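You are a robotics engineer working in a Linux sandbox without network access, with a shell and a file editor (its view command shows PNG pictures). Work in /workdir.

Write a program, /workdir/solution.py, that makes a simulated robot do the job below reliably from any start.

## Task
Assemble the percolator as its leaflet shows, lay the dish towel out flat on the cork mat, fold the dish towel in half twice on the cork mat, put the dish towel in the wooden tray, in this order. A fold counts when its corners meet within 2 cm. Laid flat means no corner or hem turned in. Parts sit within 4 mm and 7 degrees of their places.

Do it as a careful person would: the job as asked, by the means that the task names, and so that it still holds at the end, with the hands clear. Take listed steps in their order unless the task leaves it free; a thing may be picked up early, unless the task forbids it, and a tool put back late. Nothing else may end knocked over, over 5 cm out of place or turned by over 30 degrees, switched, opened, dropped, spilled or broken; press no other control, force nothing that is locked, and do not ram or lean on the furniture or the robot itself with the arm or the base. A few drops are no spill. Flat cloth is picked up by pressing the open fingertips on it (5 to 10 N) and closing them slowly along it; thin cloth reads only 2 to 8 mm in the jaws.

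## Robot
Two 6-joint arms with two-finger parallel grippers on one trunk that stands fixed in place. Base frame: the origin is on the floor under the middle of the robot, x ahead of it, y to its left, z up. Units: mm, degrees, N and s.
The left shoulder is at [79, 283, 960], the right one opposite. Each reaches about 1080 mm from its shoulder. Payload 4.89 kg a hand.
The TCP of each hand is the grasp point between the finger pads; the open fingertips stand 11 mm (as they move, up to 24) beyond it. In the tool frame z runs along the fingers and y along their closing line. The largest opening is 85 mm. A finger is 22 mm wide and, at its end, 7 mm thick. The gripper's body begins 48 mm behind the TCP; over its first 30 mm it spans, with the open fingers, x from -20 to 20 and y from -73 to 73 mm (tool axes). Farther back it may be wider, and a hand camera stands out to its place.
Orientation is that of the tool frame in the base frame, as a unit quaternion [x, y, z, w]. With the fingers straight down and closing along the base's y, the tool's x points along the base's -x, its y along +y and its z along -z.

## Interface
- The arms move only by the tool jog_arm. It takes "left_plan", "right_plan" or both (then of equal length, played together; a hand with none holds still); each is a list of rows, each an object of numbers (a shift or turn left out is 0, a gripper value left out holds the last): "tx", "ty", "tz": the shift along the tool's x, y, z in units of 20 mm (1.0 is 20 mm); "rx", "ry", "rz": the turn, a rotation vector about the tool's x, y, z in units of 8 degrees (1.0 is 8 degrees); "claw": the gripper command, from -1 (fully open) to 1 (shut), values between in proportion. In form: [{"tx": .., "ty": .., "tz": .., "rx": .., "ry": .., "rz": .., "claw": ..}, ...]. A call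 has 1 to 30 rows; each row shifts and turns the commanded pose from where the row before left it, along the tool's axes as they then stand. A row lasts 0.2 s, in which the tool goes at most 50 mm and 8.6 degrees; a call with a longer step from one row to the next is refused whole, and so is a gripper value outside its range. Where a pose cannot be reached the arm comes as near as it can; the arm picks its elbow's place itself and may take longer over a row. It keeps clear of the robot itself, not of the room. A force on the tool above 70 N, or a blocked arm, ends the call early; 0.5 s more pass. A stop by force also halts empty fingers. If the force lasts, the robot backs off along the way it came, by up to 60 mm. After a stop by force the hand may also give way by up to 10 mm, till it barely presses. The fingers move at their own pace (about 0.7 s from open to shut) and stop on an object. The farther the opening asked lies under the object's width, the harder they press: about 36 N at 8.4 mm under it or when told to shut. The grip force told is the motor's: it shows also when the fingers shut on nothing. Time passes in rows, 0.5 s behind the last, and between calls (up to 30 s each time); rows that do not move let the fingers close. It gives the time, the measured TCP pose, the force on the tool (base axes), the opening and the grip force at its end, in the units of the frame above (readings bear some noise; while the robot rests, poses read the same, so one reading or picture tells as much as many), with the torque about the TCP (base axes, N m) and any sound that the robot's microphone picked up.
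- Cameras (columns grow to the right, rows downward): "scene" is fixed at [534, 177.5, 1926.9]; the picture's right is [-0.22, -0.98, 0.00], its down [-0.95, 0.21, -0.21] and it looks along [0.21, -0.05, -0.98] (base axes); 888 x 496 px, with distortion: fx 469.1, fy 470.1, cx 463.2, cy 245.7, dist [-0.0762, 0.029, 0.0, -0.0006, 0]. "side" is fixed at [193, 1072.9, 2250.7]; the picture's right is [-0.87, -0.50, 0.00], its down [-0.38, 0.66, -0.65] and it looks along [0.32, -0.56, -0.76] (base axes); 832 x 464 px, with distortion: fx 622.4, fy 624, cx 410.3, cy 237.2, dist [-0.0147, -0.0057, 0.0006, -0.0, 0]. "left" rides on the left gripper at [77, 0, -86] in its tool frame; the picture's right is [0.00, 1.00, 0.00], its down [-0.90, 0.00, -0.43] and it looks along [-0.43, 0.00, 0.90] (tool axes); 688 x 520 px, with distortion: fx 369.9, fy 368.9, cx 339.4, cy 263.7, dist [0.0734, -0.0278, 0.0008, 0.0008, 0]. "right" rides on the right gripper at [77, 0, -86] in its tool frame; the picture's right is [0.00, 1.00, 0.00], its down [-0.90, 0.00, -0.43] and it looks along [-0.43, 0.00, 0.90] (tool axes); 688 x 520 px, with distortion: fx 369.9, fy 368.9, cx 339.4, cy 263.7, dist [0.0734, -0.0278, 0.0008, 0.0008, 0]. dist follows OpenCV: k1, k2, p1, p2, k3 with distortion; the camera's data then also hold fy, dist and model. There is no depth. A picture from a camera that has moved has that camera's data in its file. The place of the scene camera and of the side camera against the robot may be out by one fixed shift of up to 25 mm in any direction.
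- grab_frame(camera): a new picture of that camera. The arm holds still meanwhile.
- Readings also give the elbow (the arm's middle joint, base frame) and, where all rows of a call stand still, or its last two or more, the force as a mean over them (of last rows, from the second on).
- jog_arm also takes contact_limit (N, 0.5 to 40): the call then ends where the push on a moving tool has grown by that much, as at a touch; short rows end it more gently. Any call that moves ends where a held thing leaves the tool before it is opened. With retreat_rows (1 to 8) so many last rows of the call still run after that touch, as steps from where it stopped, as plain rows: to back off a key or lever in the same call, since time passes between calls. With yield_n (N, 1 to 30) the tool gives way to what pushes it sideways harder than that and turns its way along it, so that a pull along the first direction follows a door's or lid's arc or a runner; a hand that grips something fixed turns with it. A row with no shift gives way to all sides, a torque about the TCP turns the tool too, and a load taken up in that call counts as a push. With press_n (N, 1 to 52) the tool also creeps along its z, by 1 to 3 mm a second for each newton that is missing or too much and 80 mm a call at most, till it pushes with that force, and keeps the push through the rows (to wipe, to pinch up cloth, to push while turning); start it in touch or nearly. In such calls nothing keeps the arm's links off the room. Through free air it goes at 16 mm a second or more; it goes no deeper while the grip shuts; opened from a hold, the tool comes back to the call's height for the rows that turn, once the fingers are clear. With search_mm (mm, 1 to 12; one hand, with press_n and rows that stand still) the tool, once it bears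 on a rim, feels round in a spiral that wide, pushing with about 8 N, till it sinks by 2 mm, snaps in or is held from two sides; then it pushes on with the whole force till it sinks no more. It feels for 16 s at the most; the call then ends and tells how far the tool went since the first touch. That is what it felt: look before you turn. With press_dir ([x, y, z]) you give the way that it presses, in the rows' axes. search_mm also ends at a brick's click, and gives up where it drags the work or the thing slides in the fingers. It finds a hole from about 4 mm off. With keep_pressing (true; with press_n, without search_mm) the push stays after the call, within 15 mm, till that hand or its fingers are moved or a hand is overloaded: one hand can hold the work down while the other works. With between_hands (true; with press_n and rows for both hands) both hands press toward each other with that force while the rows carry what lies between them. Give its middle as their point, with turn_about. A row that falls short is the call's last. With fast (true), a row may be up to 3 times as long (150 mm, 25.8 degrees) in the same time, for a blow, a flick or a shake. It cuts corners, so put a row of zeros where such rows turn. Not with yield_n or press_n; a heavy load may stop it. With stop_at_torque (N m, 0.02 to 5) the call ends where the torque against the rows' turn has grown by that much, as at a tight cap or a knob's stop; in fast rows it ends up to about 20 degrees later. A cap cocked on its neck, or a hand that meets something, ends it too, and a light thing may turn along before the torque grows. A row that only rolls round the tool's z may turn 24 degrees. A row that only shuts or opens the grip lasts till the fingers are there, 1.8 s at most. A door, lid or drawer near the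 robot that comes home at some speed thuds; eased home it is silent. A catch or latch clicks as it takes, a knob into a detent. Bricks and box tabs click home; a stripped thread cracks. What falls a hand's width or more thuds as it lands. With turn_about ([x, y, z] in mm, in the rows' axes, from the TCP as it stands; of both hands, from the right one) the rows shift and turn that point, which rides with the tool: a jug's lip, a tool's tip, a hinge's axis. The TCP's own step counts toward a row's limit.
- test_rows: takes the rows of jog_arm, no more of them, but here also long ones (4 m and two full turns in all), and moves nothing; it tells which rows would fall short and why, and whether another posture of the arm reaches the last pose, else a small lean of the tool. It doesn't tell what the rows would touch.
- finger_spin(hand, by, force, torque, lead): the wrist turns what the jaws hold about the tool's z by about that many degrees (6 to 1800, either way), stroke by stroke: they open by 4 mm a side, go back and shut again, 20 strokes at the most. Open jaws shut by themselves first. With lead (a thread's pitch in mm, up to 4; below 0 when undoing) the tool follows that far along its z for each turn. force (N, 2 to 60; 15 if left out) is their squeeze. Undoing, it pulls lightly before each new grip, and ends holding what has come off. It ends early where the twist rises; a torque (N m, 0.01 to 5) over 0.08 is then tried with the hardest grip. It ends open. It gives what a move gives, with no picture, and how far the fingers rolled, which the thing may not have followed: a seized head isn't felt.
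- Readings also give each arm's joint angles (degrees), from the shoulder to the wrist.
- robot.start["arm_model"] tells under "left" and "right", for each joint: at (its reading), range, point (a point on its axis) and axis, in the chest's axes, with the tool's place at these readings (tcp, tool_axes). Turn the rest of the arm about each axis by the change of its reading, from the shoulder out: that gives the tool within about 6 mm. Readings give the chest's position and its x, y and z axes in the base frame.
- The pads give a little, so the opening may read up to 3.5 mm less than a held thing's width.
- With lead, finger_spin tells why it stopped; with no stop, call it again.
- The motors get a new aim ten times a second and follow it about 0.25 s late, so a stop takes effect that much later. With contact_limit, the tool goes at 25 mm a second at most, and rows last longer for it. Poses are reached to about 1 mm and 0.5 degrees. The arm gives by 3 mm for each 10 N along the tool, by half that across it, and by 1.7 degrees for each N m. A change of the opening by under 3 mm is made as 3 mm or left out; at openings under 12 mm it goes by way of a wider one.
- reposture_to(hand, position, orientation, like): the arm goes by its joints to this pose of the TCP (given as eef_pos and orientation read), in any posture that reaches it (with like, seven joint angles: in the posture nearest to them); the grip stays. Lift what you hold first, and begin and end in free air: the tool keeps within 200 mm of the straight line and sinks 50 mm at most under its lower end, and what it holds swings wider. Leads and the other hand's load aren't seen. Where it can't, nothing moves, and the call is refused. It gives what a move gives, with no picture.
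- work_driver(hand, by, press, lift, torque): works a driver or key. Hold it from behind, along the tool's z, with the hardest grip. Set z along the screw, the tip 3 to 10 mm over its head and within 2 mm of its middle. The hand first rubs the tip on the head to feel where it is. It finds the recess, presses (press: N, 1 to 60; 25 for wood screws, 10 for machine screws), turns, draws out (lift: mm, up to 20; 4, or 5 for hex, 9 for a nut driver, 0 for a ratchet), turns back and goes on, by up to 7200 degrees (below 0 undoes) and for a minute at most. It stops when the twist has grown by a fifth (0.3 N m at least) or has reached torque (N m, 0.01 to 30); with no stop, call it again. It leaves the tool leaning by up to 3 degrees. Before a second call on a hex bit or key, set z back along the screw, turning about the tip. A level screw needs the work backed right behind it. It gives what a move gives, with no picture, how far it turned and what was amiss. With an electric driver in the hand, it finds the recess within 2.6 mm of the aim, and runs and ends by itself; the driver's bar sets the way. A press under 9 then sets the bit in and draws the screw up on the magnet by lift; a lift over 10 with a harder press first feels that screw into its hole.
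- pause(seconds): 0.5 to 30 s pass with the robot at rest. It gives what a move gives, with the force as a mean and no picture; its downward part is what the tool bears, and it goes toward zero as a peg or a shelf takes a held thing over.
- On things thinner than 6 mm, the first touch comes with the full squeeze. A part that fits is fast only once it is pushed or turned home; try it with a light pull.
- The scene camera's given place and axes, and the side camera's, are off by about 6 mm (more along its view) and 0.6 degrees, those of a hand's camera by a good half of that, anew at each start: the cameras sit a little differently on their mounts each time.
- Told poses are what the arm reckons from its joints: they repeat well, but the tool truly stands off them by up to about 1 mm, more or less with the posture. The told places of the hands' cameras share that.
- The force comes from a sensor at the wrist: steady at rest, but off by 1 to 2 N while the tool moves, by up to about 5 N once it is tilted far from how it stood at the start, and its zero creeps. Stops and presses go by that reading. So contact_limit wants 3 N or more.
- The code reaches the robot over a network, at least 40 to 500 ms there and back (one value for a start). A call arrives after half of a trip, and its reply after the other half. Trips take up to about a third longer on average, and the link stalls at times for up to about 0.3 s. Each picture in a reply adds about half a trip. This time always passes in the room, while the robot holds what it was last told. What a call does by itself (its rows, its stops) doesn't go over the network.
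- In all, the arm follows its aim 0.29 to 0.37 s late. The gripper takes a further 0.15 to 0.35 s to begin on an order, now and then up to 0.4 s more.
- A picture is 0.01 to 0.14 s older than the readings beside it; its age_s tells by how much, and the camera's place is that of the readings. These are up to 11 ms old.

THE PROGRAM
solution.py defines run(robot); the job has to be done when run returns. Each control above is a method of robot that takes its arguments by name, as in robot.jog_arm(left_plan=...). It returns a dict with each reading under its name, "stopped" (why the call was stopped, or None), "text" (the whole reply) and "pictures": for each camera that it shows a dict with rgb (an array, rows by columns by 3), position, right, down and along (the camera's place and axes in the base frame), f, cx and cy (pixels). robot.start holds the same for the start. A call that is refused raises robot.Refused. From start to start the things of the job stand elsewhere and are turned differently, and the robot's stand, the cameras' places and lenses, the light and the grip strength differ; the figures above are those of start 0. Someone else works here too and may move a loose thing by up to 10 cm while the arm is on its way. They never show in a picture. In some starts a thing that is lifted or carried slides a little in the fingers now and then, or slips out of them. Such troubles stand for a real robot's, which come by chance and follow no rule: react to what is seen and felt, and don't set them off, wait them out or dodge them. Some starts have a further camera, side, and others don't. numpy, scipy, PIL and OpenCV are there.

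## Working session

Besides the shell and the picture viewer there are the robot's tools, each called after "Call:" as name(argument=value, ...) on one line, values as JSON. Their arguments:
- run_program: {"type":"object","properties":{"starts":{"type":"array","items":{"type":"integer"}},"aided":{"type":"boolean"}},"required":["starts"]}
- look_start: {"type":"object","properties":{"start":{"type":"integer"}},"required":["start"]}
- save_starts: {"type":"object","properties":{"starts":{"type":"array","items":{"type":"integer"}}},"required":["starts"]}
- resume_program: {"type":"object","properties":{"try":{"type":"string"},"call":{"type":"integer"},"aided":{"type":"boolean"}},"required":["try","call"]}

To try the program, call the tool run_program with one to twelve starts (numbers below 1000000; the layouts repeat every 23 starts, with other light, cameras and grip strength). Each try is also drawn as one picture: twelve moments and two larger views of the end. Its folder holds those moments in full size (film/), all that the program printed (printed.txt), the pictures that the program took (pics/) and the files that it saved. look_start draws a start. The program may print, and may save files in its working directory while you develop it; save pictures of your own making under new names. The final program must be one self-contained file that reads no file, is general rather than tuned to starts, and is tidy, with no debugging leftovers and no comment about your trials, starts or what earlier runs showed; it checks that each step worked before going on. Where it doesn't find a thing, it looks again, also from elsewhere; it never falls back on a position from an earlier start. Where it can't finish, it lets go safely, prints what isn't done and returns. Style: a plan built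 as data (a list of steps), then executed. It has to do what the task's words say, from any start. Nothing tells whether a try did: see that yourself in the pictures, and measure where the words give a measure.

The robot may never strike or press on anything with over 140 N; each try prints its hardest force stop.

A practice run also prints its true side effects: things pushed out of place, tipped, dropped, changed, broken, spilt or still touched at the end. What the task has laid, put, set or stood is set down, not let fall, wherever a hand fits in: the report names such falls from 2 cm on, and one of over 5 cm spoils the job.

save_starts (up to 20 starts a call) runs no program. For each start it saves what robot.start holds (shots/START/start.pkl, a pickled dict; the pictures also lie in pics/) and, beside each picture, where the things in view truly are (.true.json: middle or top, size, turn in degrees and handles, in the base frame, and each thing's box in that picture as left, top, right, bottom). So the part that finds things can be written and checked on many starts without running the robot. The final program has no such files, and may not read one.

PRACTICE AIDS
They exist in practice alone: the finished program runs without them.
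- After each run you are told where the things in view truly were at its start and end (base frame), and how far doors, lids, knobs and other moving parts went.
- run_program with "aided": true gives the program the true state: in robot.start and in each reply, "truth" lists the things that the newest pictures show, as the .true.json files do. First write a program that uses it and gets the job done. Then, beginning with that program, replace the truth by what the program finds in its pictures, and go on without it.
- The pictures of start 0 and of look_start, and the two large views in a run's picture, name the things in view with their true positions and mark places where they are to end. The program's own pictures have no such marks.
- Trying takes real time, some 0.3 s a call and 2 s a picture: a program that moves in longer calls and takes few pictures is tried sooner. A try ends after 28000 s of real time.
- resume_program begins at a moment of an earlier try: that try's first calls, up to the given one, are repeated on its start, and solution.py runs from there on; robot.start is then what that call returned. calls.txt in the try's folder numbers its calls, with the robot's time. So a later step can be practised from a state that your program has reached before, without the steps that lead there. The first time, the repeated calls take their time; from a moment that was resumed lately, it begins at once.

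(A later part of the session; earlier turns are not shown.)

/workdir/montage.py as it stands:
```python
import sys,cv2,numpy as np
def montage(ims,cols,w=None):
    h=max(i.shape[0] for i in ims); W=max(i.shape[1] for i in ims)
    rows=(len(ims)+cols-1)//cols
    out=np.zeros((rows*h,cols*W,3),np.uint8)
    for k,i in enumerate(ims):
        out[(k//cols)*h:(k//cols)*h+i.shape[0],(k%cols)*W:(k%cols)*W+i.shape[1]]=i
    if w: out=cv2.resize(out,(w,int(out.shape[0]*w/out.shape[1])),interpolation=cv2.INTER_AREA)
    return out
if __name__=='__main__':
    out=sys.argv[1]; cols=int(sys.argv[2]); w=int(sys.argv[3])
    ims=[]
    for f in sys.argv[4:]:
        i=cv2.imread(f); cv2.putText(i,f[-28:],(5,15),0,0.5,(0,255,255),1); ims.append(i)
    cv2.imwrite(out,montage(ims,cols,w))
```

```bash
cd /workdir; cat > src/base1.py <<'E'
import numpy as np, cv2, time, pickle
from scipy.spatial.transform import Rotation as Rot, Slerp
SIDE = dict(left=1, right=-1); OTHER = dict(left='right', right='left')
DOWN = np.array([[-1., 0, 0], [0, 1, 0], [0, 0, -1]])
UP = np.array([0, 0, 1.])
def rz(d): return Rot.from_euler('z', d, degrees=True).as_matrix()
def ry(d): return Rot.from_euler('y', d, degrees=True).as_matrix()
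def rx(d): return Rot.from_euler('x', d, degrees=True).as_matrix()
def aim(az=0, tilt=0, roll=0): return rz(az) @ DOWN @ ry(-tilt) @ rz(roll)
def claw(w): return float(np.clip(1 - 2 * w / 85.0, -1, 1))
def unit(v): v = np.asarray(v, float); return v / np.linalg.norm(v)
CAM_AT = np.array([77., 0, -86]); CAM_AX = np.array([-0.431, 0, 0.902])
def view(target, R, dist): return np.array(target) - R @ (CAM_AT + dist * CAM_AX), R
def stretch(h, p, R):
    s = SIDE[h]; w2 = np.array(p) - 242 * R[:, 2] - [60, 420 * s, 960]
    a = np.arctan2(w2[1], w2[0]) + s * np.arcsin(133.5 / np.hypot(*w2[:2]))
    ax = np.array([-np.sin(a), np.cos(a), 0]); d5 = np.cross(R[:, 2], ax)
    w1 = w2 - 100 * unit(d5); w1 -= ax * (w1 @ ax)
    return np.linalg.norm(w1), np.linalg.norm(d5)
LOG = []
def log(*a):
    with open('log.txt', 'a') as f: print(*a, file=f)
class Bot:
    def __init__(s, robot):
        s.r = robot; s.last = robot.start; s.n = 0; s.t0 = time.time()
    def pos(s, h): return np.array(s.last[h + '_eef_pos'], float)
    def rot(s, h): return Rot.from_quat(s.last[h + '_orientation']).as_matrix()
    def w(s, h): return s.last[h + '_width']
    def move(s, step=45, ramp=1, tail=0, opts={}, open={}, **ways):
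        W = {}
        for h, g in ways.items():
            g = [g] if isinstance(g, tuple) else g
            W[h] = [(s.pos(h), s.rot(h))]
            for p, R in g: W[h].append((W[h][-1][0] if p is None else np.array(p, float), W[h][-1][1] if R is None else R))
        m = len(next(iter(W.values())))
        cost = [max(max(np.linalg.norm(w[k + 1][0] - w[k][0]) / step, np.degrees(Rot.from_matrix(w[k][1].T @ w[k + 1][1]).magnitude()) / 8.3, 1e-3) for w in W.values()) for k in range(m - 1)]
        knots = np.concatenate([[0], np.cumsum(cost)])
        n = int(np.ceil(knots[-1]))
        u = np.concatenate([[0], np.cumsum(np.convolve(np.ones(n), np.ones(ramp)))]); u = np.clip(u / u[-1] * knots[-1], 0, knots[-1])
        P = {}
        for h, w in W.items():
            pts = np.stack([np.interp(u, knots, [q[0][i] for q in w]) for i in range(3)], 1)
            Rs = Slerp(knots, Rot.from_matrix([q[1] for q in w]))(u)
            t = Rs[:-1].inv().apply(np.diff(pts, axis=0)) / 20; r = (Rs[:-1].inv() * Rs[1:]).as_rotvec(degrees=True) / 8
            P[h + '_plan'] = [dict(zip(('tx', 'ty', 'tz', 'rx', 'ry', 'rz'), map(float, v))) for v in np.hstack([t, r])] + [dict(tx=0.0) for _ in range(tail)]
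            if h in open: P[h + '_plan'][0]['claw'] = claw(open[h])
        for i in range(0, len(u) - 1 + tail, 30):
            s.jog('move', **{k: v[i:i + 30] for k, v in P.items()}, **opts)
            if s.last['stopped']: break
        for h, w in W.items():
            e = np.linalg.norm(s.pos(h) - w[-1][0])
            if e > 4 and not opts: log('   SHORT', h, round(e), s.last['text'][:200].replace('\n', ' '))
    def jog(s, what, **a):
        s.last = s.r.jog_arm(**a); s.n += 1; s.say(what)
    def say(s, what):
        L = s.last; st = (L['stopped'] or '')[:90]
        log(s.n, what, 'r%.0f' % (time.time() - s.t0), 't', L['time_s'], st, *[f"{h[0]}:{np.round(L[h+'_eef_pos']).astype(int).tolist()} F{np.round(L[h+'_ft_force']).astype(int).tolist()} w{L[h+'_width']}" for h in ('left', 'right')])
    def thing(s, n):
        for t in s.last.get('truth', []):
            if t['name'] == n: return t
    def tt(s, tag=''):
        t = s.thing('dish towel'); log('   towel', tag, np.array(t['own_corners']).astype(int).tolist(), t.get('lies_open'), t['top_z']); return np.array(t['own_corners'])
    def pinch(s, hands, w0, n=6, force=7):
        rows = [dict(tx=0.0)] * 2 + [dict(claw=claw(w0 * (1 - (k + 1) / n))) for k in range(n)] + [dict(tx=0.0)]
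        s.jog('pinch', **{h + '_plan': rows for h in hands}, press_n=force)
    def grip(s, **ws): s.jog('grip', **{h + '_plan': [dict(claw=claw(w))] for h, w in ws.items()})
    def pause(s, t): s.last = s.r.pause(seconds=t); s.n += 1
    def pic(s, cam):
        r = s.r.grab_frame(camera=cam); s.n += 1
        if 'truth' in r: s.last['truth'] = r['truth']
        log(s.n, 'pic', cam)
        return r['pictures'][cam]
def hold(h, tilt, az=0): return aim(az, tilt, 90 * SIDE[h])
E
cat > src/e5.py <<'E'
def take_lowest(b, h, y0):
    s = SIDE[h]; R = aim(-35 * s, 85)
    b.pic(h); C = b.tt('look1'); p = C[np.argmin(C[:, 2])]
    b.move(**{h: (p + [0, 0, 16] - 110 * R[:, 2], R)})
    b.pic(h); C = b.tt('look2'); p = C[np.argmin(C[:, 2])]
    b.move(**{h: (p + [0, 0, 16] - 45 * R[:, 2], R)})
    b.pic(h); C = b.tt('look3'); p = C[np.argmin(C[:, 2])]
    b.move(**{h: (p + [0, 0, 16] - 6 * R[:, 2], R)})
    b.grip(**{h: 0}); b.pic(h); b.tt('gripped')
    return np.linalg.norm(b.pos('left') - b.pos('right'))
def lookpose(h, y0):
    s = SIDE[h]; return ([560, y0 + s * 270, 960], aim(-50 * s, 75))
def run(robot):
    b = Bot(robot)
    my = b.thing('cork mat')['top'][1]; y0 = float(np.clip(my, -50, 40))
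    C = b.tt(); c = np.array(b.thing('dish towel')['centre'])
    b.move(left=([560, y0 + 400, 1050], aim(-20, 20)), right=view(c, aim(20, 0), 330)); b.pic('right')
    e = np.array(b.thing('dish towel')['corners']); e = e[np.argmin(e[:, 0])]
    d = unit((c - e) * [1, 1, 0]); p = e + 35 * d
    az = np.degrees(np.arctan2(d[1], d[0]))
    b.move(right=([p[0], p[1], 800], aim(az, 0)), open=dict(right=65))
    b.move(right=([p[0], p[1], 750], None), opts=dict(contact_limit=4))
    b.pinch(['right'], 65)
    X = 760
    b.move(right=[([p[0], p[1], 900], None), ([X, y0, 1400], hold('right', 60, 25))], left=[(None, None), lookpose('left', y0)], ramp=6, tail=2)
    b.pic('scene')
    L = take_lowest(b, 'left', y0); log('L', L)
    d = min(0.8 * L, 330)
    b.move(left=[([X, y0 + d / 2, 1150], hold('left', 70, -30)), ([X, y0 + 20, 1150], hold('left', 60, -25))], right=[([X, y0 - d / 2, 1150], hold('right', 60, 30)), ([X, y0 + 20 - 0.7 * d, 1150 - 0.7 * d], hold('right', 50, 30))])
    b.grip(right=85); b.tt('swapped')
    b.move(left=([X, y0, 1400], hold('left', 60, -25)), right=lookpose('right', y0), ramp=6, tail=2)
    b.pic('scene')
    L = take_lowest(b, 'right', y0); log('L', L)
    b.move(left=[([X + 30, y0 + 170, 1200], hold('left', 65, -15)), ([900, y0 + L / 2, 1050], hold('left', 50))], right=[([X + 30, y0 - 170, 1050], hold('right', 70, 15)), ([900, y0 - L / 2, 1050], hold('right', 50))], ramp=3)
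    b.tt('diag'); b.pic('left'); b.pic('right'); b.pic('side') if 'side' in robot.start['pictures'] else None
    b.move(left=[([950, y0 + L / 2, 1000], None), ([650, y0 + L / 2, 775], hold('left', 35))], right=[([950, y0 - L / 2, 1000], None), ([650, y0 - L / 2, 775], hold('right', 35))], ramp=2, step=35)
    b.tt('diag laid'); b.pic('scene')
    b.grip(right=35)
    b.move(right=[([620, y0 - L / 2 - 30, 830], None), view([820, y0 - 50, 744], aim(30, 0), 330)])
    b.pic('right'); C = b.tt('released')
    A = np.argmin(np.linalg.norm(C - b.pos('left'), axis=1)); k = max([(A + 1) % 4, (A + 3) % 4], key=lambda i: np.linalg.norm(C[i] - C[A]))
    e1 = unit((C[A] - C[k]) * [1, 1, 0]); e2 = np.cross(UP, e1)
    p = C[k] + 16 * e1 + 30 * e2
    az = np.degrees(np.arctan2(-e2[1], -e2[0]))
    log('stretch', stretch('right', p + [0, 0, 50], hold('right', 0, az)), az)
    b.move(right=([p[0], p[1], 785], hold('right', 0, az)), open=dict(right=36)); b.pic('right')
    b.move(right=([p[0], p[1], 755], None), opts=dict(contact_limit=4))
    b.pinch(['right'], 36); b.pic('right')
    E = 400 - 16 - 14
    b.move(left=[([700, y0 + 200, 860], None), ([900, y0 + E / 2, 1120], hold('left', 40))], right=[([p[0] - 20, p[1] - 20, 860], None), ([900, y0 - E / 2, 1120], hold('right', 40))], ramp=3, tail=3)
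    b.tt('edge'); b.pic('side') if 'side' in robot.start['pictures'] else None
    b.move(left=[([990, y0 + E / 2, 1065], None), ([660, y0 + E / 2, 775], hold('left', 35))], right=[([990, y0 - E / 2, 1065], None), ([660, y0 - E / 2, 775], hold('right', 35))], ramp=2, step=35)
    b.tt('laid'); b.pic('left'); b.pic('right')
    b.grip(right=30, left=30)
    b.move(left=[([630, y0 + E / 2 + 10, 810], None), view([780, y0 + 150, 744], aim(-10, -5), 400)], right=[([630, y0 - E / 2 - 10, 810], None), view([780, y0 - 150, 744], aim(10, -5), 400)])
    b.pic('left'); b.pic('right'); b.pic('scene'); b.tt('end')
E
cat src/base1.py src/e5.py > solution.py; python3 - <<'E'
exec(open('solution.py').read())
for y0 in (-50,40):
  for h in SIDE:
    s=SIDE[h]
    print(y0,h,[tuple(np.round(stretch(h,*q),2).tolist()) for q in [([760,y0,1400],hold(h,60,-25*s)),lookpose(h,y0),([800,y0,900],aim(-35*s,85)),([990,y0+s*185,1065],hold(h,40)),([950,y0+s*240,1000],hold(h,50)),([890,y0+70*s,770],hold(h,0))]])
E
```

```text
-50 left [(743.71, 1.0), (264.69, 0.43), (628.14, 0.96), (771.27, 0.99), (675.08, 0.99), (813.3, 1.0)]
-50 right [(701.53, 0.99), (240.26, 0.27), (581.74, 0.91), (743.53, 1.0), (650.65, 1.0), (774.15, 1.0)]
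40 left [(705.28, 0.99), (240.19, 0.28), (585.8, 0.91), (745.81, 1.0), (652.53, 1.0), (777.63, 1.0)]
40 right [(739.04, 1.0), (261.03, 0.41), (622.95, 0.96), (768.02, 0.99), (672.09, 1.0), (808.96, 1.0)]
```

```bash
cd /workdir; python3 - <<'E'
s=open('src/e5.py').read()
s=s.replace("return ([560, y0 + s * 270, 960], aim(-50 * s, 75))","return view([790, y0, 1000], aim(-35 * s, 68), 340)").replace("X = 760","X = 790")
open('src/e5.py','w').write(s)
E
cat src/base1.py src/e5.py > solution.py; python3 - <<'E'
exec(open('solution.py').read())
for y0 in (-50,40):
  for h in SIDE:
    s=SIDE[h]
    print(y0,h,lookpose(h,y0)[0].round(),[tuple(np.round(stretch(h,*q),2).tolist()) for q in [([790,y0,1400],hold(h,60,-25*s)),lookpose(h,y0)]])
E
```

```text
-50 left [ 601.   82. 1018.] [(762.97, 1.0), (356.11, 0.93)]
-50 right [ 601. -182. 1018.] [(721.71, 0.99), (308.64, 0.81)]
40 left [ 601.  172. 1018.] [(725.37, 0.99), (312.54, 0.83)]
40 right [ 601.  -92. 1018.] [(758.39, 1.0), (350.58, 0.92)]
```

Call:
run_program(starts=[1,3,6,8,19,20], aided=true)

```text
start 1: the program ran to its end; ended at 85 s after 51 calls; force stops 0; side effects: none; picture: runs/007_start1/film.png
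truly, at the start (base frame, mm): coffee pot middle [945.0, 334.0, 797.0], turned 3.0 degrees; pump stem middle [669.0, 419.0, 804.0], turned -92.0 degrees; coffee basket middle [661.0, 321.0, 758.0], turned -96.0 degrees; spreader plate middle [808.0, 314.0, 746.0], turned 24.0 degrees; coffee pot lid middle [780.0, 451.0, 759.0], turned 84.0 degrees; dish towel middle [820.0, -47.0, 766.0], its own corners [[691.0, 6.0, 745.0], [785.0, -42.0, 745.0], [925.0, -106.0, 748.0], [745.0, -94.0, 747.0]], 22% lying open; cork mat top [810.0, -10.0, 744.0], turned -90.0 degrees; wooden tray top [790.0, -433.0, 746.0], turned -90.0 degrees
truly, at the end (base frame, mm): coffee pot middle [945.0, 334.0, 797.0], turned 3.0 degrees; pump stem middle [669.0, 419.0, 804.0], turned -92.0 degrees; coffee basket middle [661.0, 321.0, 758.0], turned -96.0 degrees; spreader plate middle [808.0, 314.0, 746.0], turned 24.0 degrees; coffee pot lid middle [780.0, 451.0, 759.0], turned 84.0 degrees; dish towel middle [723.0, -61.0, 750.0], its own corners [[890.0, -236.0, 745.0], [699.0, -205.0, 750.0], [649.0, 187.0, 754.0], [800.0, -62.0, 754.0]], 41% lying open; cork mat top [810.0, -10.0, 744.0], turned -90.0 degrees; wooden tray top [790.0, -433.0, 746.0], turned -90.0 degrees; wooden tray middle [790.0, -433.0, 757.0], turned -90.0 degrees

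start 3: the program ran to its end; ended at 87 s after 51 calls; force stops 0; side effects: none; picture: runs/007_start3/film.png
truly, at the start (base frame, mm): coffee pot middle [936.0, 387.0, 797.0], turned 5.0 degrees; pump stem middle [652.0, 421.0, 804.0], turned -82.0 degrees; coffee basket middle [737.0, 534.0, 758.0], turned 100.0 degrees; spreader plate middle [745.0, 384.0, 746.0], turned -94.0 degrees; coffee pot lid middle [851.0, 510.0, 759.0], turned 159.0 degrees; dish towel middle [794.0, 7.0, 770.0], its own corners [[665.0, 28.0, 749.0], [755.0, -4.0, 745.0], [913.0, 19.0, 745.0], [748.0, 23.0, 808.0]], 15% lying open; cork mat top [810.0, 40.0, 744.0], turned -90.0 degrees; wooden tray top [790.0, -383.0, 746.0], turned -90.0 degrees
truly, at the end (base frame, mm): coffee pot middle [936.0, 387.0, 797.0], turned 5.0 degrees; pump stem middle [652.0, 421.0, 804.0], turned -82.0 degrees; coffee basket middle [737.0, 534.0, 758.0], turned 100.0 degrees; spreader plate middle [745.0, 384.0, 746.0], turned -94.0 degrees; coffee pot lid middle [851.0, 510.0, 759.0], turned 159.0 degrees; dish towel middle [765.0, 36.0, 747.0], its own corners [[929.0, -162.0, 745.0], [633.0, -163.0, 745.0], [614.0, 224.0, 766.0], [873.0, 250.0, 745.0]], 91% lying open; cork mat top [810.0, 40.0, 744.0], turned -90.0 degrees; wooden tray top [790.0, -383.0, 746.0], turned -90.0 degrees; wooden tray middle [790.0, -383.0, 757.0], turned -90.0 degrees

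start 6: the program ran to its end; ended at 85 s after 51 calls; force stops 0; side effects: none; picture: runs/007_start6/film.png
truly, at the start (base frame, mm): coffee pot middle [899.0, 437.0, 797.0], turned -101.0 degrees; pump stem middle [676.0, 582.0, 804.0], turned -84.0 degrees; coffee basket middle [639.0, 445.0, 758.0], turned -157.0 degrees; spreader plate middle [767.0, 464.0, 746.0], turned -75.0 degrees; coffee pot lid middle [815.0, 593.0, 759.0], turned -112.0 degrees; dish towel middle [844.0, 106.0, 765.0], its own corners [[732.0, 153.0, 745.0], [829.0, 112.0, 746.0], [974.0, 81.0, 747.0], [798.0, 33.0, 745.0]], 19% lying open; cork mat top [810.0, 90.0, 744.0], turned -90.0 degrees; wooden tray top [790.0, -333.0, 746.0], turned -90.0 degrees
truly, at the end (base frame, mm): coffee pot middle [899.0, 437.0, 797.0], turned -101.0 degrees; pump stem middle [676.0, 582.0, 804.0], turned -84.0 degrees; coffee basket middle [639.0, 445.0, 758.0], turned -157.0 degrees; spreader plate middle [767.0, 464.0, 746.0], turned -75.0 degrees; coffee pot lid middle [815.0, 593.0, 759.0], turned -112.0 degrees; dish towel middle [772.0, 39.0, 748.0], its own corners [[926.0, -159.0, 746.0], [690.0, -163.0, 751.0], [685.0, 241.0, 745.0], [868.0, 253.0, 745.0]], 78% lying open; cork mat top [810.0, 90.0, 744.0], turned -90.0 degrees; wooden tray top [790.0, -333.0, 746.0], turned -90.0 degrees; wooden tray middle [790.0, -333.0, 757.0], turned -90.0 degrees

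start 8: the program ran to its end; ended at 80 s after 51 calls; force stops 0; side effects: dish towel is still touched; picture: runs/007_start8/film.png
truly, at the start (base frame, mm): coffee pot middle [930.0, 506.0, 797.0], turned 98.0 degrees; pump stem middle [640.0, 559.0, 804.0], turned 67.0 degrees; coffee basket middle [625.0, 428.0, 758.0], turned 107.0 degrees; spreader plate middle [761.0, 447.0, 746.0], turned 117.0 degrees; coffee pot lid middle [767.0, 607.0, 759.0], turned 120.0 degrees; dish towel middle [803.0, 45.0, 768.0], its own corners [[675.0, 40.0, 762.0], [774.0, 29.0, 755.0], [961.0, 14.0, 750.0], [798.0, -50.0, 745.0]], 20% lying open; cork mat top [810.0, 90.0, 744.0], turned -90.0 degrees; wooden tray top [790.0, -333.0, 746.0], turned -90.0 degrees
truly, at the end (base frame, mm): coffee pot middle [930.0, 506.0, 797.0], turned 98.0 degrees; pump stem middle [640.0, 559.0, 804.0], turned 67.0 degrees; coffee basket middle [625.0, 428.0, 758.0], turned 107.0 degrees; spreader plate middle [761.0, 447.0, 746.0], turned 117.0 degrees; coffee pot lid middle [767.0, 607.0, 759.0], turned 120.0 degrees; dish towel middle [734.0, 145.0, 861.0], its own corners [[843.0, 35.0, 745.0], [663.0, 36.0, 747.0], [689.0, 212.0, 1003.0], [778.0, 216.0, 880.0]], 20% lying open; cork mat top [810.0, 90.0, 744.0], turned -90.0 degrees; wooden tray top [790.0, -333.0, 746.0], turned -90.0 degrees; wooden tray middle [790.0, -333.0, 757.0], turned -90.0 degrees

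start 19: the program ran to its end; ended at 85 s after 51 calls; force stops 0; side effects: none; picture: runs/007_start19/film.png
truly, at the start (base frame, mm): coffee pot middle [858.0, 249.0, 797.0], turned 108.0 degrees; pump stem middle [668.0, 326.0, 804.0], turned 173.0 degrees; coffee basket middle [675.0, 232.0, 758.0], turned -76.0 degrees; spreader plate middle [774.0, 409.0, 746.0], turned -66.0 degrees; coffee pot lid middle [889.0, 416.0, 759.0], turned -15.0 degrees; dish towel middle [772.0, -157.0, 765.0], its own corners [[637.0, -138.0, 745.0], [733.0, -147.0, 745.0], [889.0, -113.0, 751.0], [722.0, -259.0, 745.0]], 24% lying open; cork mat top [810.0, -110.0, 744.0], turned -90.0 degrees; wooden tray top [790.0, -533.0, 746.0], turned -90.0 degrees; wooden tray middle [790.0, -533.0, 757.0], turned -90.0 degrees
truly, at the end (base frame, mm): coffee pot middle [858.0, 249.0, 797.0], turned 108.0 degrees; pump stem middle [668.0, 326.0, 804.0], turned 173.0 degrees; coffee basket middle [675.0, 232.0, 758.0], turned -76.0 degrees; spreader plate middle [774.0, 409.0, 746.0], turned -66.0 degrees; coffee pot lid middle [889.0, 416.0, 759.0], turned -15.0 degrees; dish towel middle [770.0, -49.0, 748.0], its own corners [[928.0, -245.0, 745.0], [690.0, -255.0, 753.0], [671.0, 152.0, 745.0], [865.0, 165.0, 745.0]], 80% lying open; cork mat top [810.0, -110.0, 744.0], turned -90.0 degrees; wooden tray top [790.0, -533.0, 746.0], turned -90.0 degrees; wooden tray middle [790.0, -533.0, 757.0], turned -90.0 degrees

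start 20: the program ran to its end; ended at 88 s after 51 calls; force stops 0; side effects: none; picture: runs/007_start20/film.png
truly, at the start (base frame, mm): coffee pot middle [921.0, 246.0, 797.0], turned 171.0 degrees; pump stem middle [646.0, 258.0, 804.0], turned 145.0 degrees; coffee basket middle [693.0, 419.0, 758.0], turned 180.0 degrees; spreader plate middle [791.0, 263.0, 746.0], turned -178.0 degrees; coffee pot lid middle [823.0, 399.0, 759.0], turned -81.0 degrees; dish towel middle [843.0, -179.0, 764.0], its own corners [[759.0, -91.0, 766.0], [816.0, -155.0, 745.0], [962.0, -236.0, 747.0], [794.0, -278.0, 745.0]], 21% lying open; cork mat top [810.0, -110.0, 744.0], turned -90.0 degrees; wooden tray top [790.0, -533.0, 746.0], turned -90.0 degrees
truly, at the end (base frame, mm): coffee pot middle [921.0, 246.0, 797.0], turned 171.0 degrees; pump stem middle [646.0, 258.0, 804.0], turned 145.0 degrees; coffee basket middle [693.0, 419.0, 758.0], turned 180.0 degrees; spreader plate middle [791.0, 263.0, 746.0], turned -178.0 degrees; coffee pot lid middle [823.0, 399.0, 759.0], turned -81.0 degrees; dish towel middle [744.0, -83.0, 749.0], its own corners [[894.0, -265.0, 745.0], [755.0, -251.0, 752.0], [675.0, 152.0, 745.0], [819.0, -33.0, 746.0]], 41% lying open; cork mat top [810.0, -110.0, 744.0], turned -90.0 degrees; wooden tray top [790.0, -533.0, 746.0], turned -90.0 degrees; wooden tray middle [790.0, -533.0, 757.0], turned -90.0 degrees
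```

```bash
cd /workdir; ls runs/007_start3; sed 's/stopped in.*as muc[h a]*/STOP/' runs/007_start3/log.txt | grep -v pic | cut -c1-150; cat > mont_runs.py <<'E'
import sys,glob,cv2,numpy as np
from montage import montage
# usage: out width  runs(comma) cam:idx ...   idx counts the pictures of that cam (negative from the end)
w=int(sys.argv[1]); runs=sys.argv[2].split(','); ims=[]
for r in runs:
    for spec in sys.argv[3:]:
        cam,idx=spec.split(':'); fs=sorted(glob.glob(f'runs/{r}/pics/*_{cam}.png'))
        try: f=fs[int(idx)]; i=cv2.imread(f)
        except Exception: f='none'; i=np.zeros((520,688,3),np.uint8)
        if cam in('left','right'): i=i[::-1,::-1].copy()
        else: i=cv2.resize(i[:,(i.shape[1]-int(i.shape[0]*688/520))//2:][:,:int(i.shape[0]*688/520)],(688,520))
        cv2.putText(i,r+' '+f.split('/')[-1],(5,25),0,0.9,(0,255,255),2); ims.append(i)
cv2.imwrite('v/m.png',montage(ims,len(sys.argv)-3,w))
E
python3 mont_runs.py 1900 007_start1,007_start3,007_start6,007_start8,007_start19,007_start20 side:1 right:7 right:8 right:9 side:2 right:-1
```

```text
calls.txt
film
film.png
log.txt
pics
printed.txt
solution.py
   towel  [[665, 28, 749], [755, -4, 745], [913, 19, 745], [748, 23, 808]] 0.15 820.0
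1 move r2 t 2.0  l:[560, 440, 1050] F[1, 0, 0] w85.0 r:[733, -15, 981] F[0, 0, 0] w85.0
3 move r8 t 4.3  l:[560, 440, 1050] F[1, 0, 0] w85.0 r:[700, 23, 800] F[0, 0, 0] w65.1
4 move r22 t 6.9 STOPs was asked; the  l:[560, 440, 1050] F[0, 0, 0] w85.0 r:[700, 23, 765] F[0, 0, 2] w65.1
5 pinch r84 t 15.8  l:[560, 440, 1050] F[1, 0, 0] w85.0 r:[700, 22, 772] F[-1, -1, 8] w3.5
6 move r127 t 21.9  l:[600, 172, 1018] F[0, -1, 0] w85.0 r:[793, 36, 1396] F[-3, -3, 0] w1.6
   SHORT right 6 time_s: 21.9 left_eef_pos: [600.5, 172.0, 1018.0] left_orientation: [0.25, 0.79, -0.166, 0.534] left_ft_force: [-0.3, -0.6, 0.2] left
   towel look1 [[832, 3, 1379], [830, 50, 1164], [801, 88, 972], [809, -9, 1086]] 0.09 1411.0
9 move r144 t 24.0  l:[711, 151, 997] F[0, -1, 0] w85.0 r:[793, 36, 1396] F[-2, -3, 0] w1.6
   towel look2 [[831, 3, 1379], [832, 47, 1165], [806, 86, 972], [812, -13, 1087]] 0.09 1411.0
11 move r153 t 25.6  l:[769, 112, 993] F[0, 0, -1] w85.0 r:[793, 36, 1396] F[-2, -3, 0] w1.6
   towel look3 [[831, 3, 1379], [831, 49, 1164], [804, 85, 972], [812, -11, 1086]] 0.09 1410.0
13 move r164 t 27.1  l:[799, 88, 989] F[0, 0, -1] w85.0 r:[793, 36, 1396] F[-3, -3, 0] w1.6
14 grip r174 t 29.2  l:[799, 88, 989] F[0, 0, 0] w2.0 r:[793, 36, 1396] F[-2, -3, 0] w1.6
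   towel gripped [[831, 3, 1379], [832, 48, 1165], [816, 78, 972], [814, -12, 1087]] 0.09 1410.0
L 410.47662540027784
16 move r207 t 33.8  l:[790, 60, 1150] F[0, 0, 0] w2.0 r:[791, -170, 921] F[-2, -2, 0] w1.6
17 grip r215 t 35.7  l:[790, 60, 1150] F[0, 0, 0] w2.0 r:[791, -170, 920] F[-2, -2, 0] w85.0
   towel swapped [[768, -162, 745], [879, 41, 786], [813, 65, 1139], [734, 119, 917]] 0.11 1157.0
18 move r240 t 40.2  l:[790, 40, 1400] F[1, 0, -1] w2.0 r:[601, -93, 1018] F[-2, -3, 0] w85.0
   towel look1 [[779, -80, 942], [865, 2, 1034], [813, 44, 1389], [722, 35, 1161]] 0.09 1407.0
21 move r257 t 42.4  l:[791, 39, 1400] F[0, 0, 0] w2.0 r:[688, -143, 968] F[-3, -5, 0] w85.0
   towel look2 [[784, -71, 941], [866, 1, 1034], [814, 44, 1389], [727, 42, 1161]] 0.08 1408.0
23 move r268 t 44.0  l:[791, 40, 1400] F[0, 0, -1] w2.0 r:[748, -97, 961] F[-3, -5, 0] w85.0
   towel look3 [[786, -71, 941], [864, 2, 1033], [814, 44, 1389], [727, 45, 1161]] 0.09 1408.0
25 move r277 t 45.4  l:[791, 39, 1400] F[0, -1, 0] w2.0 r:[782, -75, 958] F[-3, -5, 0] w85.0
26 grip r294 t 47.6  l:[791, 39, 1400] F[0, 0, 0] w2.0 r:[782, -75, 958] F[-3, -4, 0] w1.6
   towel gripped [[809, -56, 937], [859, 0, 1033], [814, 44, 1389], [726, 42, 1161]] 0.08 1408.0
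L 456.5417286513906
28 move r349 t 52.2  l:[899, 270, 1051] F[0, -1, 0] w2.0 r:[900, -189, 1050] F[-2, -2, 0] w1.6
   towel diag [[922, -207, 1025], [915, -22, 797], [916, 284, 1037], [892, 135, 840]] 0.19 1060.0
32 move r396 t 56.9  l:[650, 268, 776] F[0, 0, 0] w2.0 r:[649, -188, 775] F[-1, -1, 0] w1.6
   towel diag laid [[673, -206, 751], [899, -18, 747], [662, 282, 758], [841, 140, 745]] 0.59 785.0
34 grip r416 t 58.9  l:[650, 268, 776] F[0, 0, 0] w2.0 r:[650, -188, 776] F[-1, -1, 2] w34.3
35 move r437 t 61.7  l:[650, 269, 776] F[0, 0, 0] w2.0 r:[763, -43, 955] F[-1, 0, 0] w34.7
   towel released [[680, -208, 746], [899, -17, 747], [663, 283, 758], [841, 140, 745]] 0.59 785.0
stretch (np.float64(792.028925627138), np.float64(0.9999999999999998)) 38.1909498203866
37 move r466 t 65.3  l:[650, 269, 776] F[0, 0, -1] w2.0 r:[866, -23, 786] F[0, 0, 0] w34.7
39 move r485 t 67.5 STOPs was asked; the  l:[650, 269, 776] F[0, 0, 0] w2.0 r:[866, -23, 768] F[-1, 0, 2] w34.7
40 pinch r518 t 71.2  l:[650, 269, 776] F[1, 0, 0] w2.0 r:[866, -22, 769] F[1, 0, 7] w2.3
42 move r563 t 75.4  l:[900, 224, 1120] F[1, 0, -1] w2.0 r:[900, -143, 1117] F[-2, -1, 0] w2.3
   towel edge [[942, -166, 845], [930, -160, 1095], [914, 238, 1104], [910, 241, 877]] 0.14 1128.0
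44 move r620 t 80.0  l:[661, 224, 774] F[0, 0, 0] w2.0 r:[661, -146, 775] F[-1, -1, 0] w2.3
   towel laid [[929, -164, 745], [689, -162, 751], [674, 238, 756], [879, 249, 745]] 0.82 781.0
47 grip r649 t 82.3  l:[661, 224, 775] F[1, -1, 2] w30.4 r:[661, -146, 775] F[-1, -1, 2] w30.0
48 move r663 t 85.6  l:[711, 203, 1025] F[-1, 0, 1] w30.0 r:[710, -123, 1026] F[0, 0, -1] w30.4
   towel end [[929, -162, 745], [633, -163, 745], [614, 224, 766], [873, 250, 745]] 0.91 770.0
```

View /workdir/v/m.png

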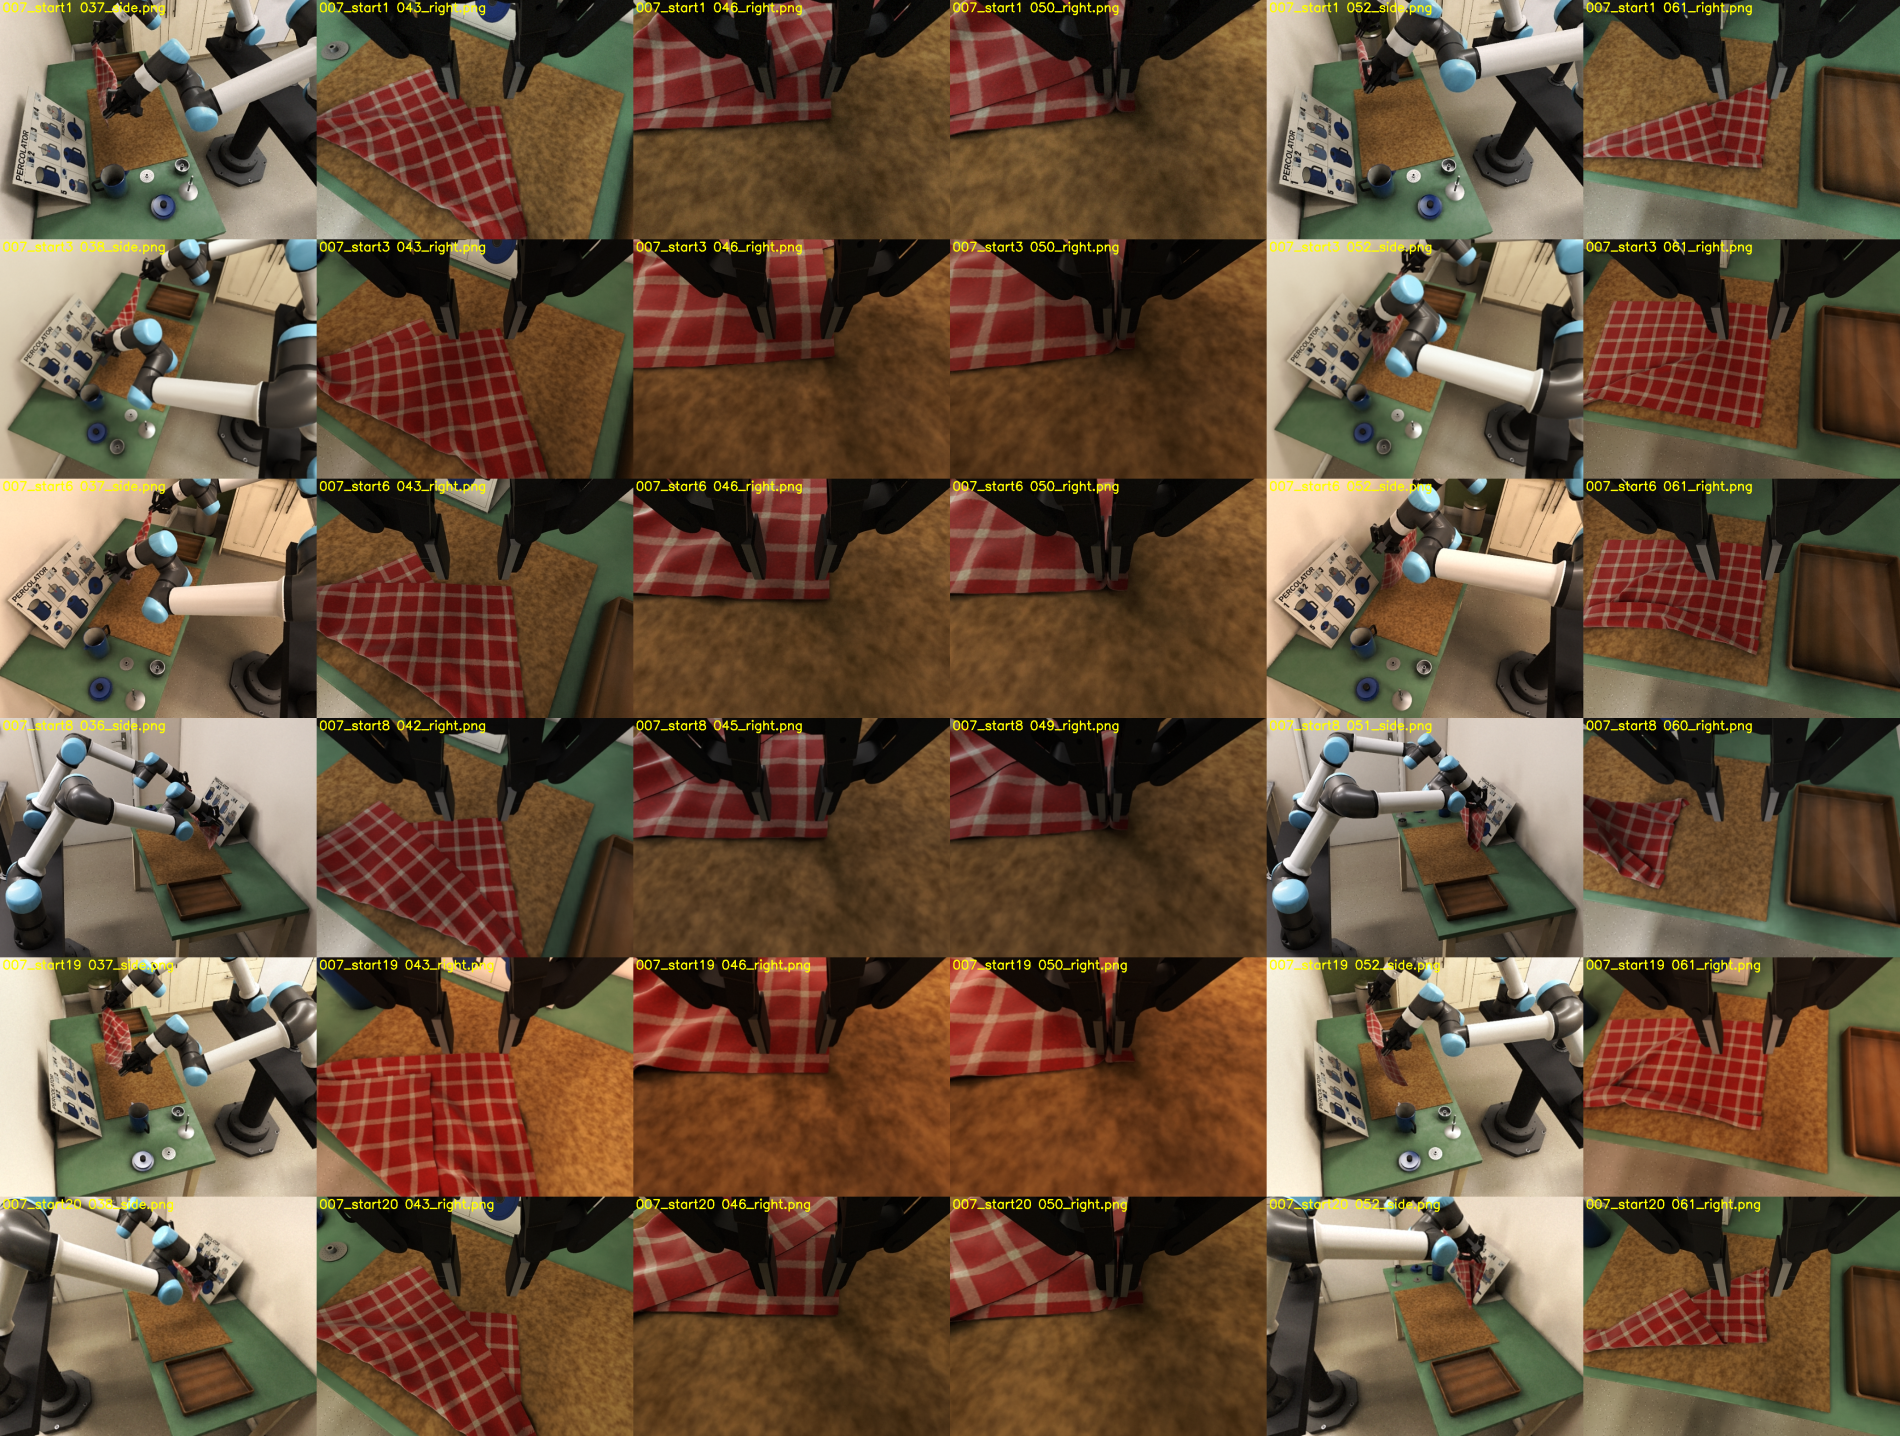

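```bash
cd /workdir; cat > src/cloth_aided.py <<'E'
Z0 = 744
def yaw_of(v): return float(np.degrees(np.arctan2(v[1], v[0])))
def rect(b):
    C = b.tt(); i = np.argsort(C[:, 1]); L = C[i[2:]]; R = C[i[:2]]
    L = L[np.argsort(L[:, 0])]; R = R[np.argsort(R[:, 0])]
    return dict(left=L, right=R)
def pinch_pair(b, P, n, w0=26, tail=4, side=15, force=7):
    """P: corners by hand, n: outward normal"""
    e = unit((P['left'] - P['right']) * [1, 1, 0]); az = yaw_of(np.cross(e, UP))
    G = {}
    for h in SIDE:
        p = P[h] - SIDE[h] * side * e - (tail + w0 / 2) * n; G[h] = p
    b.move(**{h: ([G[h][0], G[h][1], 815], hold(h, 0, az)) for h in SIDE}, open=dict(left=w0, right=w0))
    b.pic('left'); b.pic('right')
    b.move(**{h: ([G[h][0], G[h][1], 772], hold(h, 0, az)) for h in SIDE})
    b.pinch(list(SIDE), w0, n=4, force=force); b.pic('left'); b.pic('right'); b.tt('pinched')
    return G
def overview(b, y0):
    b.move(left=view([770, y0 + 130, 744], aim(-10, -5), 400), right=view([770, y0 - 130, 744], aim(10, -5), 400), open=dict(left=85, right=85))
    b.pic('left'); b.pic('right'); b.tt('over')
def both(f): return {h: f(h, SIDE[h]) for h in SIDE}
E
cat > src/e6.py <<'E'
def run(robot):
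    b = Bot(robot); y0 = 30
    b.pause(0.5)
    Q = rect(b); P = {h: Q[h][1] for h in SIDE}
    e = unit((P['left'] - P['right']) * [1, 1, 0]); n = np.cross(e, UP)
    log('edge', np.linalg.norm(P['left'] - P['right']))
    G = pinch_pair(b, P, n); E = np.linalg.norm(G['left'] - G['right']) + 2
    b.move(**both(lambda h, s: [(G[h] + [-20, 0, 80], None), ([640, y0 + s * E / 2, 1090], hold(h, 0))]), ramp=3, tail=2)
    b.tt('hang')
    b.move(**both(lambda h, s: [([600, y0 + s * E / 2, 1060], None), ([870, y0 + s * E / 2, 800], None), ([908, y0 + s * E / 2, 772], None)]), ramp=2, step=35)
    b.tt('laid'); b.pic('left'); b.pic('right')
    b.grip(left=28, right=28); b.tt('opened'); b.pic('left')
    b.move(**both(lambda h, s: (b.pos(h) + [0, 0, 50], None))); b.pic('left'); b.pic('right')
    overview(b, y0)
    log('MARK flat', b.n)
    Q = rect(b); P = {h: Q[h][1] for h in SIDE}
    e = unit((P['left'] - P['right']) * [1, 1, 0]); n = np.cross(e, UP)
    G = pinch_pair(b, P, n)
    def arc(h, s):
        a = G[h].copy(); z = Q[h][0] - s * 15 * e + 30 * n; a[2] = z[2] = 772
        return [(a + (z - a) * (1 - np.cos(t)) / 2 + UP * (105 * np.sin(t) + 3), None) for t in np.linspace(0, np.pi, 9)[1:]]
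    b.move(**both(arc), step=30); b.tt('folded'); b.pic('left'); b.pic('right')
    b.grip(left=28, right=28); b.tt('opened'); b.pic('left'); b.pic('right')
    b.move(**both(lambda h, s: [(b.pos(h) - 20 * n + [0, 0, 8], None), (b.pos(h) - 30 * n + [0, 0, 50], None)]), step=20); b.tt('left'); b.pic('left'); b.pic('right')
    overview(b, y0)
E
cat src/base1.py src/cloth_aided.py src/e6.py > solution.py; cat > lg.sh <<'E'
#!/bin/bash
sed -E 's/stopped in.*as muc[h a-z;]*/STOP /; s/ F\[[-0-9, ]*\]//g; s/, /,/g' runs/$1/log.txt | grep -v " pic " | cut -c1-${2:-150}
E
chmod +x lg.sh; tail -1 runs/007_start3/calls.txt
```

```text
51 86.4 s grab_frame
```

Call:
resume_program(try="runs/007_start3", call=51, aided=true)

```text
start 3: the program ran to its end; ended at 145 s after 39 calls; force stops 0; side effects: none; picture: runs/008_start3/film.png
truly, at the start (base frame, mm): coffee pot middle [936.0, 387.0, 797.0], turned 5.0 degrees; pump stem middle [652.0, 421.0, 804.0], turned -82.0 degrees; coffee basket middle [737.0, 534.0, 758.0], turned 100.0 degrees; spreader plate middle [745.0, 384.0, 746.0], turned -94.0 degrees; coffee pot lid middle [851.0, 510.0, 759.0], turned 159.0 degrees; dish towel middle [794.0, 7.0, 770.0], its own corners [[665.0, 28.0, 749.0], [755.0, -4.0, 745.0], [913.0, 19.0, 745.0], [748.0, 23.0, 808.0]], 15% lying open; cork mat top [810.0, 40.0, 744.0], turned -90.0 degrees; wooden tray top [790.0, -383.0, 746.0], turned -90.0 degrees
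truly, at the end (base frame, mm): coffee pot middle [936.0, 387.0, 797.0], turned 5.0 degrees; pump stem middle [652.0, 421.0, 804.0], turned -82.0 degrees; coffee basket middle [737.0, 534.0, 758.0], turned 100.0 degrees; spreader plate middle [745.0, 384.0, 746.0], turned -94.0 degrees; coffee pot lid middle [851.0, 510.0, 759.0], turned 159.0 degrees; dish towel middle [726.0, -76.0, 750.0], its own corners [[918.0, -179.0, 756.0], [657.0, -233.0, 745.0], [669.0, 157.0, 747.0], [834.0, -89.0, 745.0]], 52% lying open; cork mat top [810.0, 40.0, 744.0], turned -90.0 degrees; wooden tray top [790.0, -383.0, 746.0], turned -90.0 degrees; wooden tray middle [790.0, -383.0, 757.0], turned -90.0 degrees
```

```bash
cd /workdir; ./lg.sh 008_start3; python3 mont_runs.py 1900 008_start3 left:0 left:1 left:2 left:3 left:5; cp v/m.png v/a.png;  python3 mont_runs.py 1900 008_start3 right:0 right:1 right:2 right:3 right:4; python3 -c "
import cv2,numpy as np
cv2.imwrite('v/m.png',np.vstack([cv2.imread('v/a.png'),cv2.imread('v/m.png')]))"
```

```text
   towel  [[929,-162,745],[633,-163,745],[614,224,766],[873,250,745]] 0.91 770.0
edge 415.7884077268148
2 move r5 t 90.9  l:[859,231,815] w26.1 r:[910,-150,814] w26.5
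5 move r11 t 92.6  l:[858,233,772] w26.1 r:[910,-149,772] w26.5
6 pinch r65 t 105.1  l:[858,233,770] w9.0 r:[910,-149,770] w9.0
   towel pinched [[918,-163,744],[642,-169,745],[587,210,750],[877,244,745]] 0.9 767.0
9 move r79 t 107.2 stopped in row 3 (left hand): the held thing left the tool; the commanded pose is now the  l:[828,232,834] w0.0 r:[878,-151,833] w1
   SHORT left 318 time_s: 107.2 left_eef_pos: [827.8,231.9,833.9] left_orientation: [0.661,0.75,-0.002,-0.002] left_ft_force: [-0.7,0.5,-0.3] left_mom
   SHORT right 351 time_s: 107.2 left_eef_pos: [827.8,231.9,833.9] left_orientation: [0.661,0.75,-0.002,-0.002] left_ft_force: [-0.7,0.5,-0.3] left_mo
   towel hang [[882,-168,804],[642,-169,745],[593,215,750],[889,235,745]] 0.87 816.0
10 move r106 t 112.9  l:[907,224,774] w0.0 r:[910,-164,776] w1.6
   SHORT right 5 time_s: 112.9 left_eef_pos: [907.4,224.1,773.5] left_orientation: [0.661,0.75,-0.003,-0.002] left_ft_force: [-0.6,0.7,0.5] left_momen
   towel laid [[913,-180,749],[655,-233,745],[669,157,747],[834,-89,745]] 0.52 788.0
13 grip r118 t 116.1  l:[907,224,773] w28.1 r:[910,-164,777] w27.7
   towel opened [[918,-179,756],[656,-233,745],[669,157,747],[834,-89,745]] 0.52 787.0
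15 move r122 t 117.7  l:[908,224,823] w28.1 r:[910,-164,822] w27.7
   SHORT right 6 time_s: 117.7 left_eef_pos: [907.8,223.7,822.6] left_orientation: [0.661,0.75,-0.002,-0.002] left_ft_force: [-1.2,0.6,0.5] left_momen
18 move r131 t 121.4  l:[700,173,1026] w85.0 r:[698,-112,1025] w85.0
   towel over [[918,-179,756],[656,-233,745],[669,157,747],[834,-89,745]] 0.52 787.0
MARK flat 20
   towel  [[918,-179,756],[656,-233,745],[669,157,747],[834,-89,745]] 0.52 787.0
21 move r141 t 126.0  l:[822,-93,829] w25.7 r:[894,-180,815] w26.1
   SHORT left 25 time_s: 126.0 left_eef_pos: [821.5,-93.3,828.7] left_orientation: [0.381,0.925,-0.003,0.001] left_ft_force: [-0.6,0.3,1.2] left_momen
24 move r146 t 127.9  l:[823,-98,809] w25.7 r:[896,-179,794] w26.1
   SHORT left 41 time_s: 127.9 left_eef_pos: [823.4,-97.6,809.4] left_orientation: [0.385,0.923,-0.003,0.002] left_ft_force: [-0.8,0.1,0.9] left_momen
   SHORT right 22 time_s: 127.9 left_eef_pos: [823.4,-97.6,809.4] left_orientation: [0.385,0.923,-0.003,0.002] left_ft_force: [-0.8,0.1,0.9] left_mome
25 pinch r151 t 130.6  l:[823,-98,800] w0.0 r:[896,-180,780] w0.0
   towel pinched [[918,-179,756],[656,-233,745],[669,157,747],[834,-89,745]] 0.52 787.0
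28 move r161 t 134.8  l:[702,166,775] w0.0 r:[667,-201,774] w0.0
   towel folded [[918,-179,756],[656,-233,745],[669,157,747],[834,-89,745]] 0.52 787.0
31 grip r170 t 137.2  l:[701,166,775] w28.1 r:[667,-201,774] w28.1
   towel opened [[918,-179,756],[658,-233,745],[669,157,747],[834,-89,745]] 0.51 787.0
34 move r179 t 139.4  l:[680,146,824] w28.1 r:[645,-221,824] w28.1
   towel left [[918,-179,756],[657,-233,745],[669,157,747],[834,-89,745]] 0.52 787.0
37 move r185 t 144.0  l:[699,172,1027] w84.6 r:[701,-112,1026] w85.0
   towel over [[918,-179,756],[657,-233,745],[669,157,747],[834,-89,745]] 0.52 787.0
```

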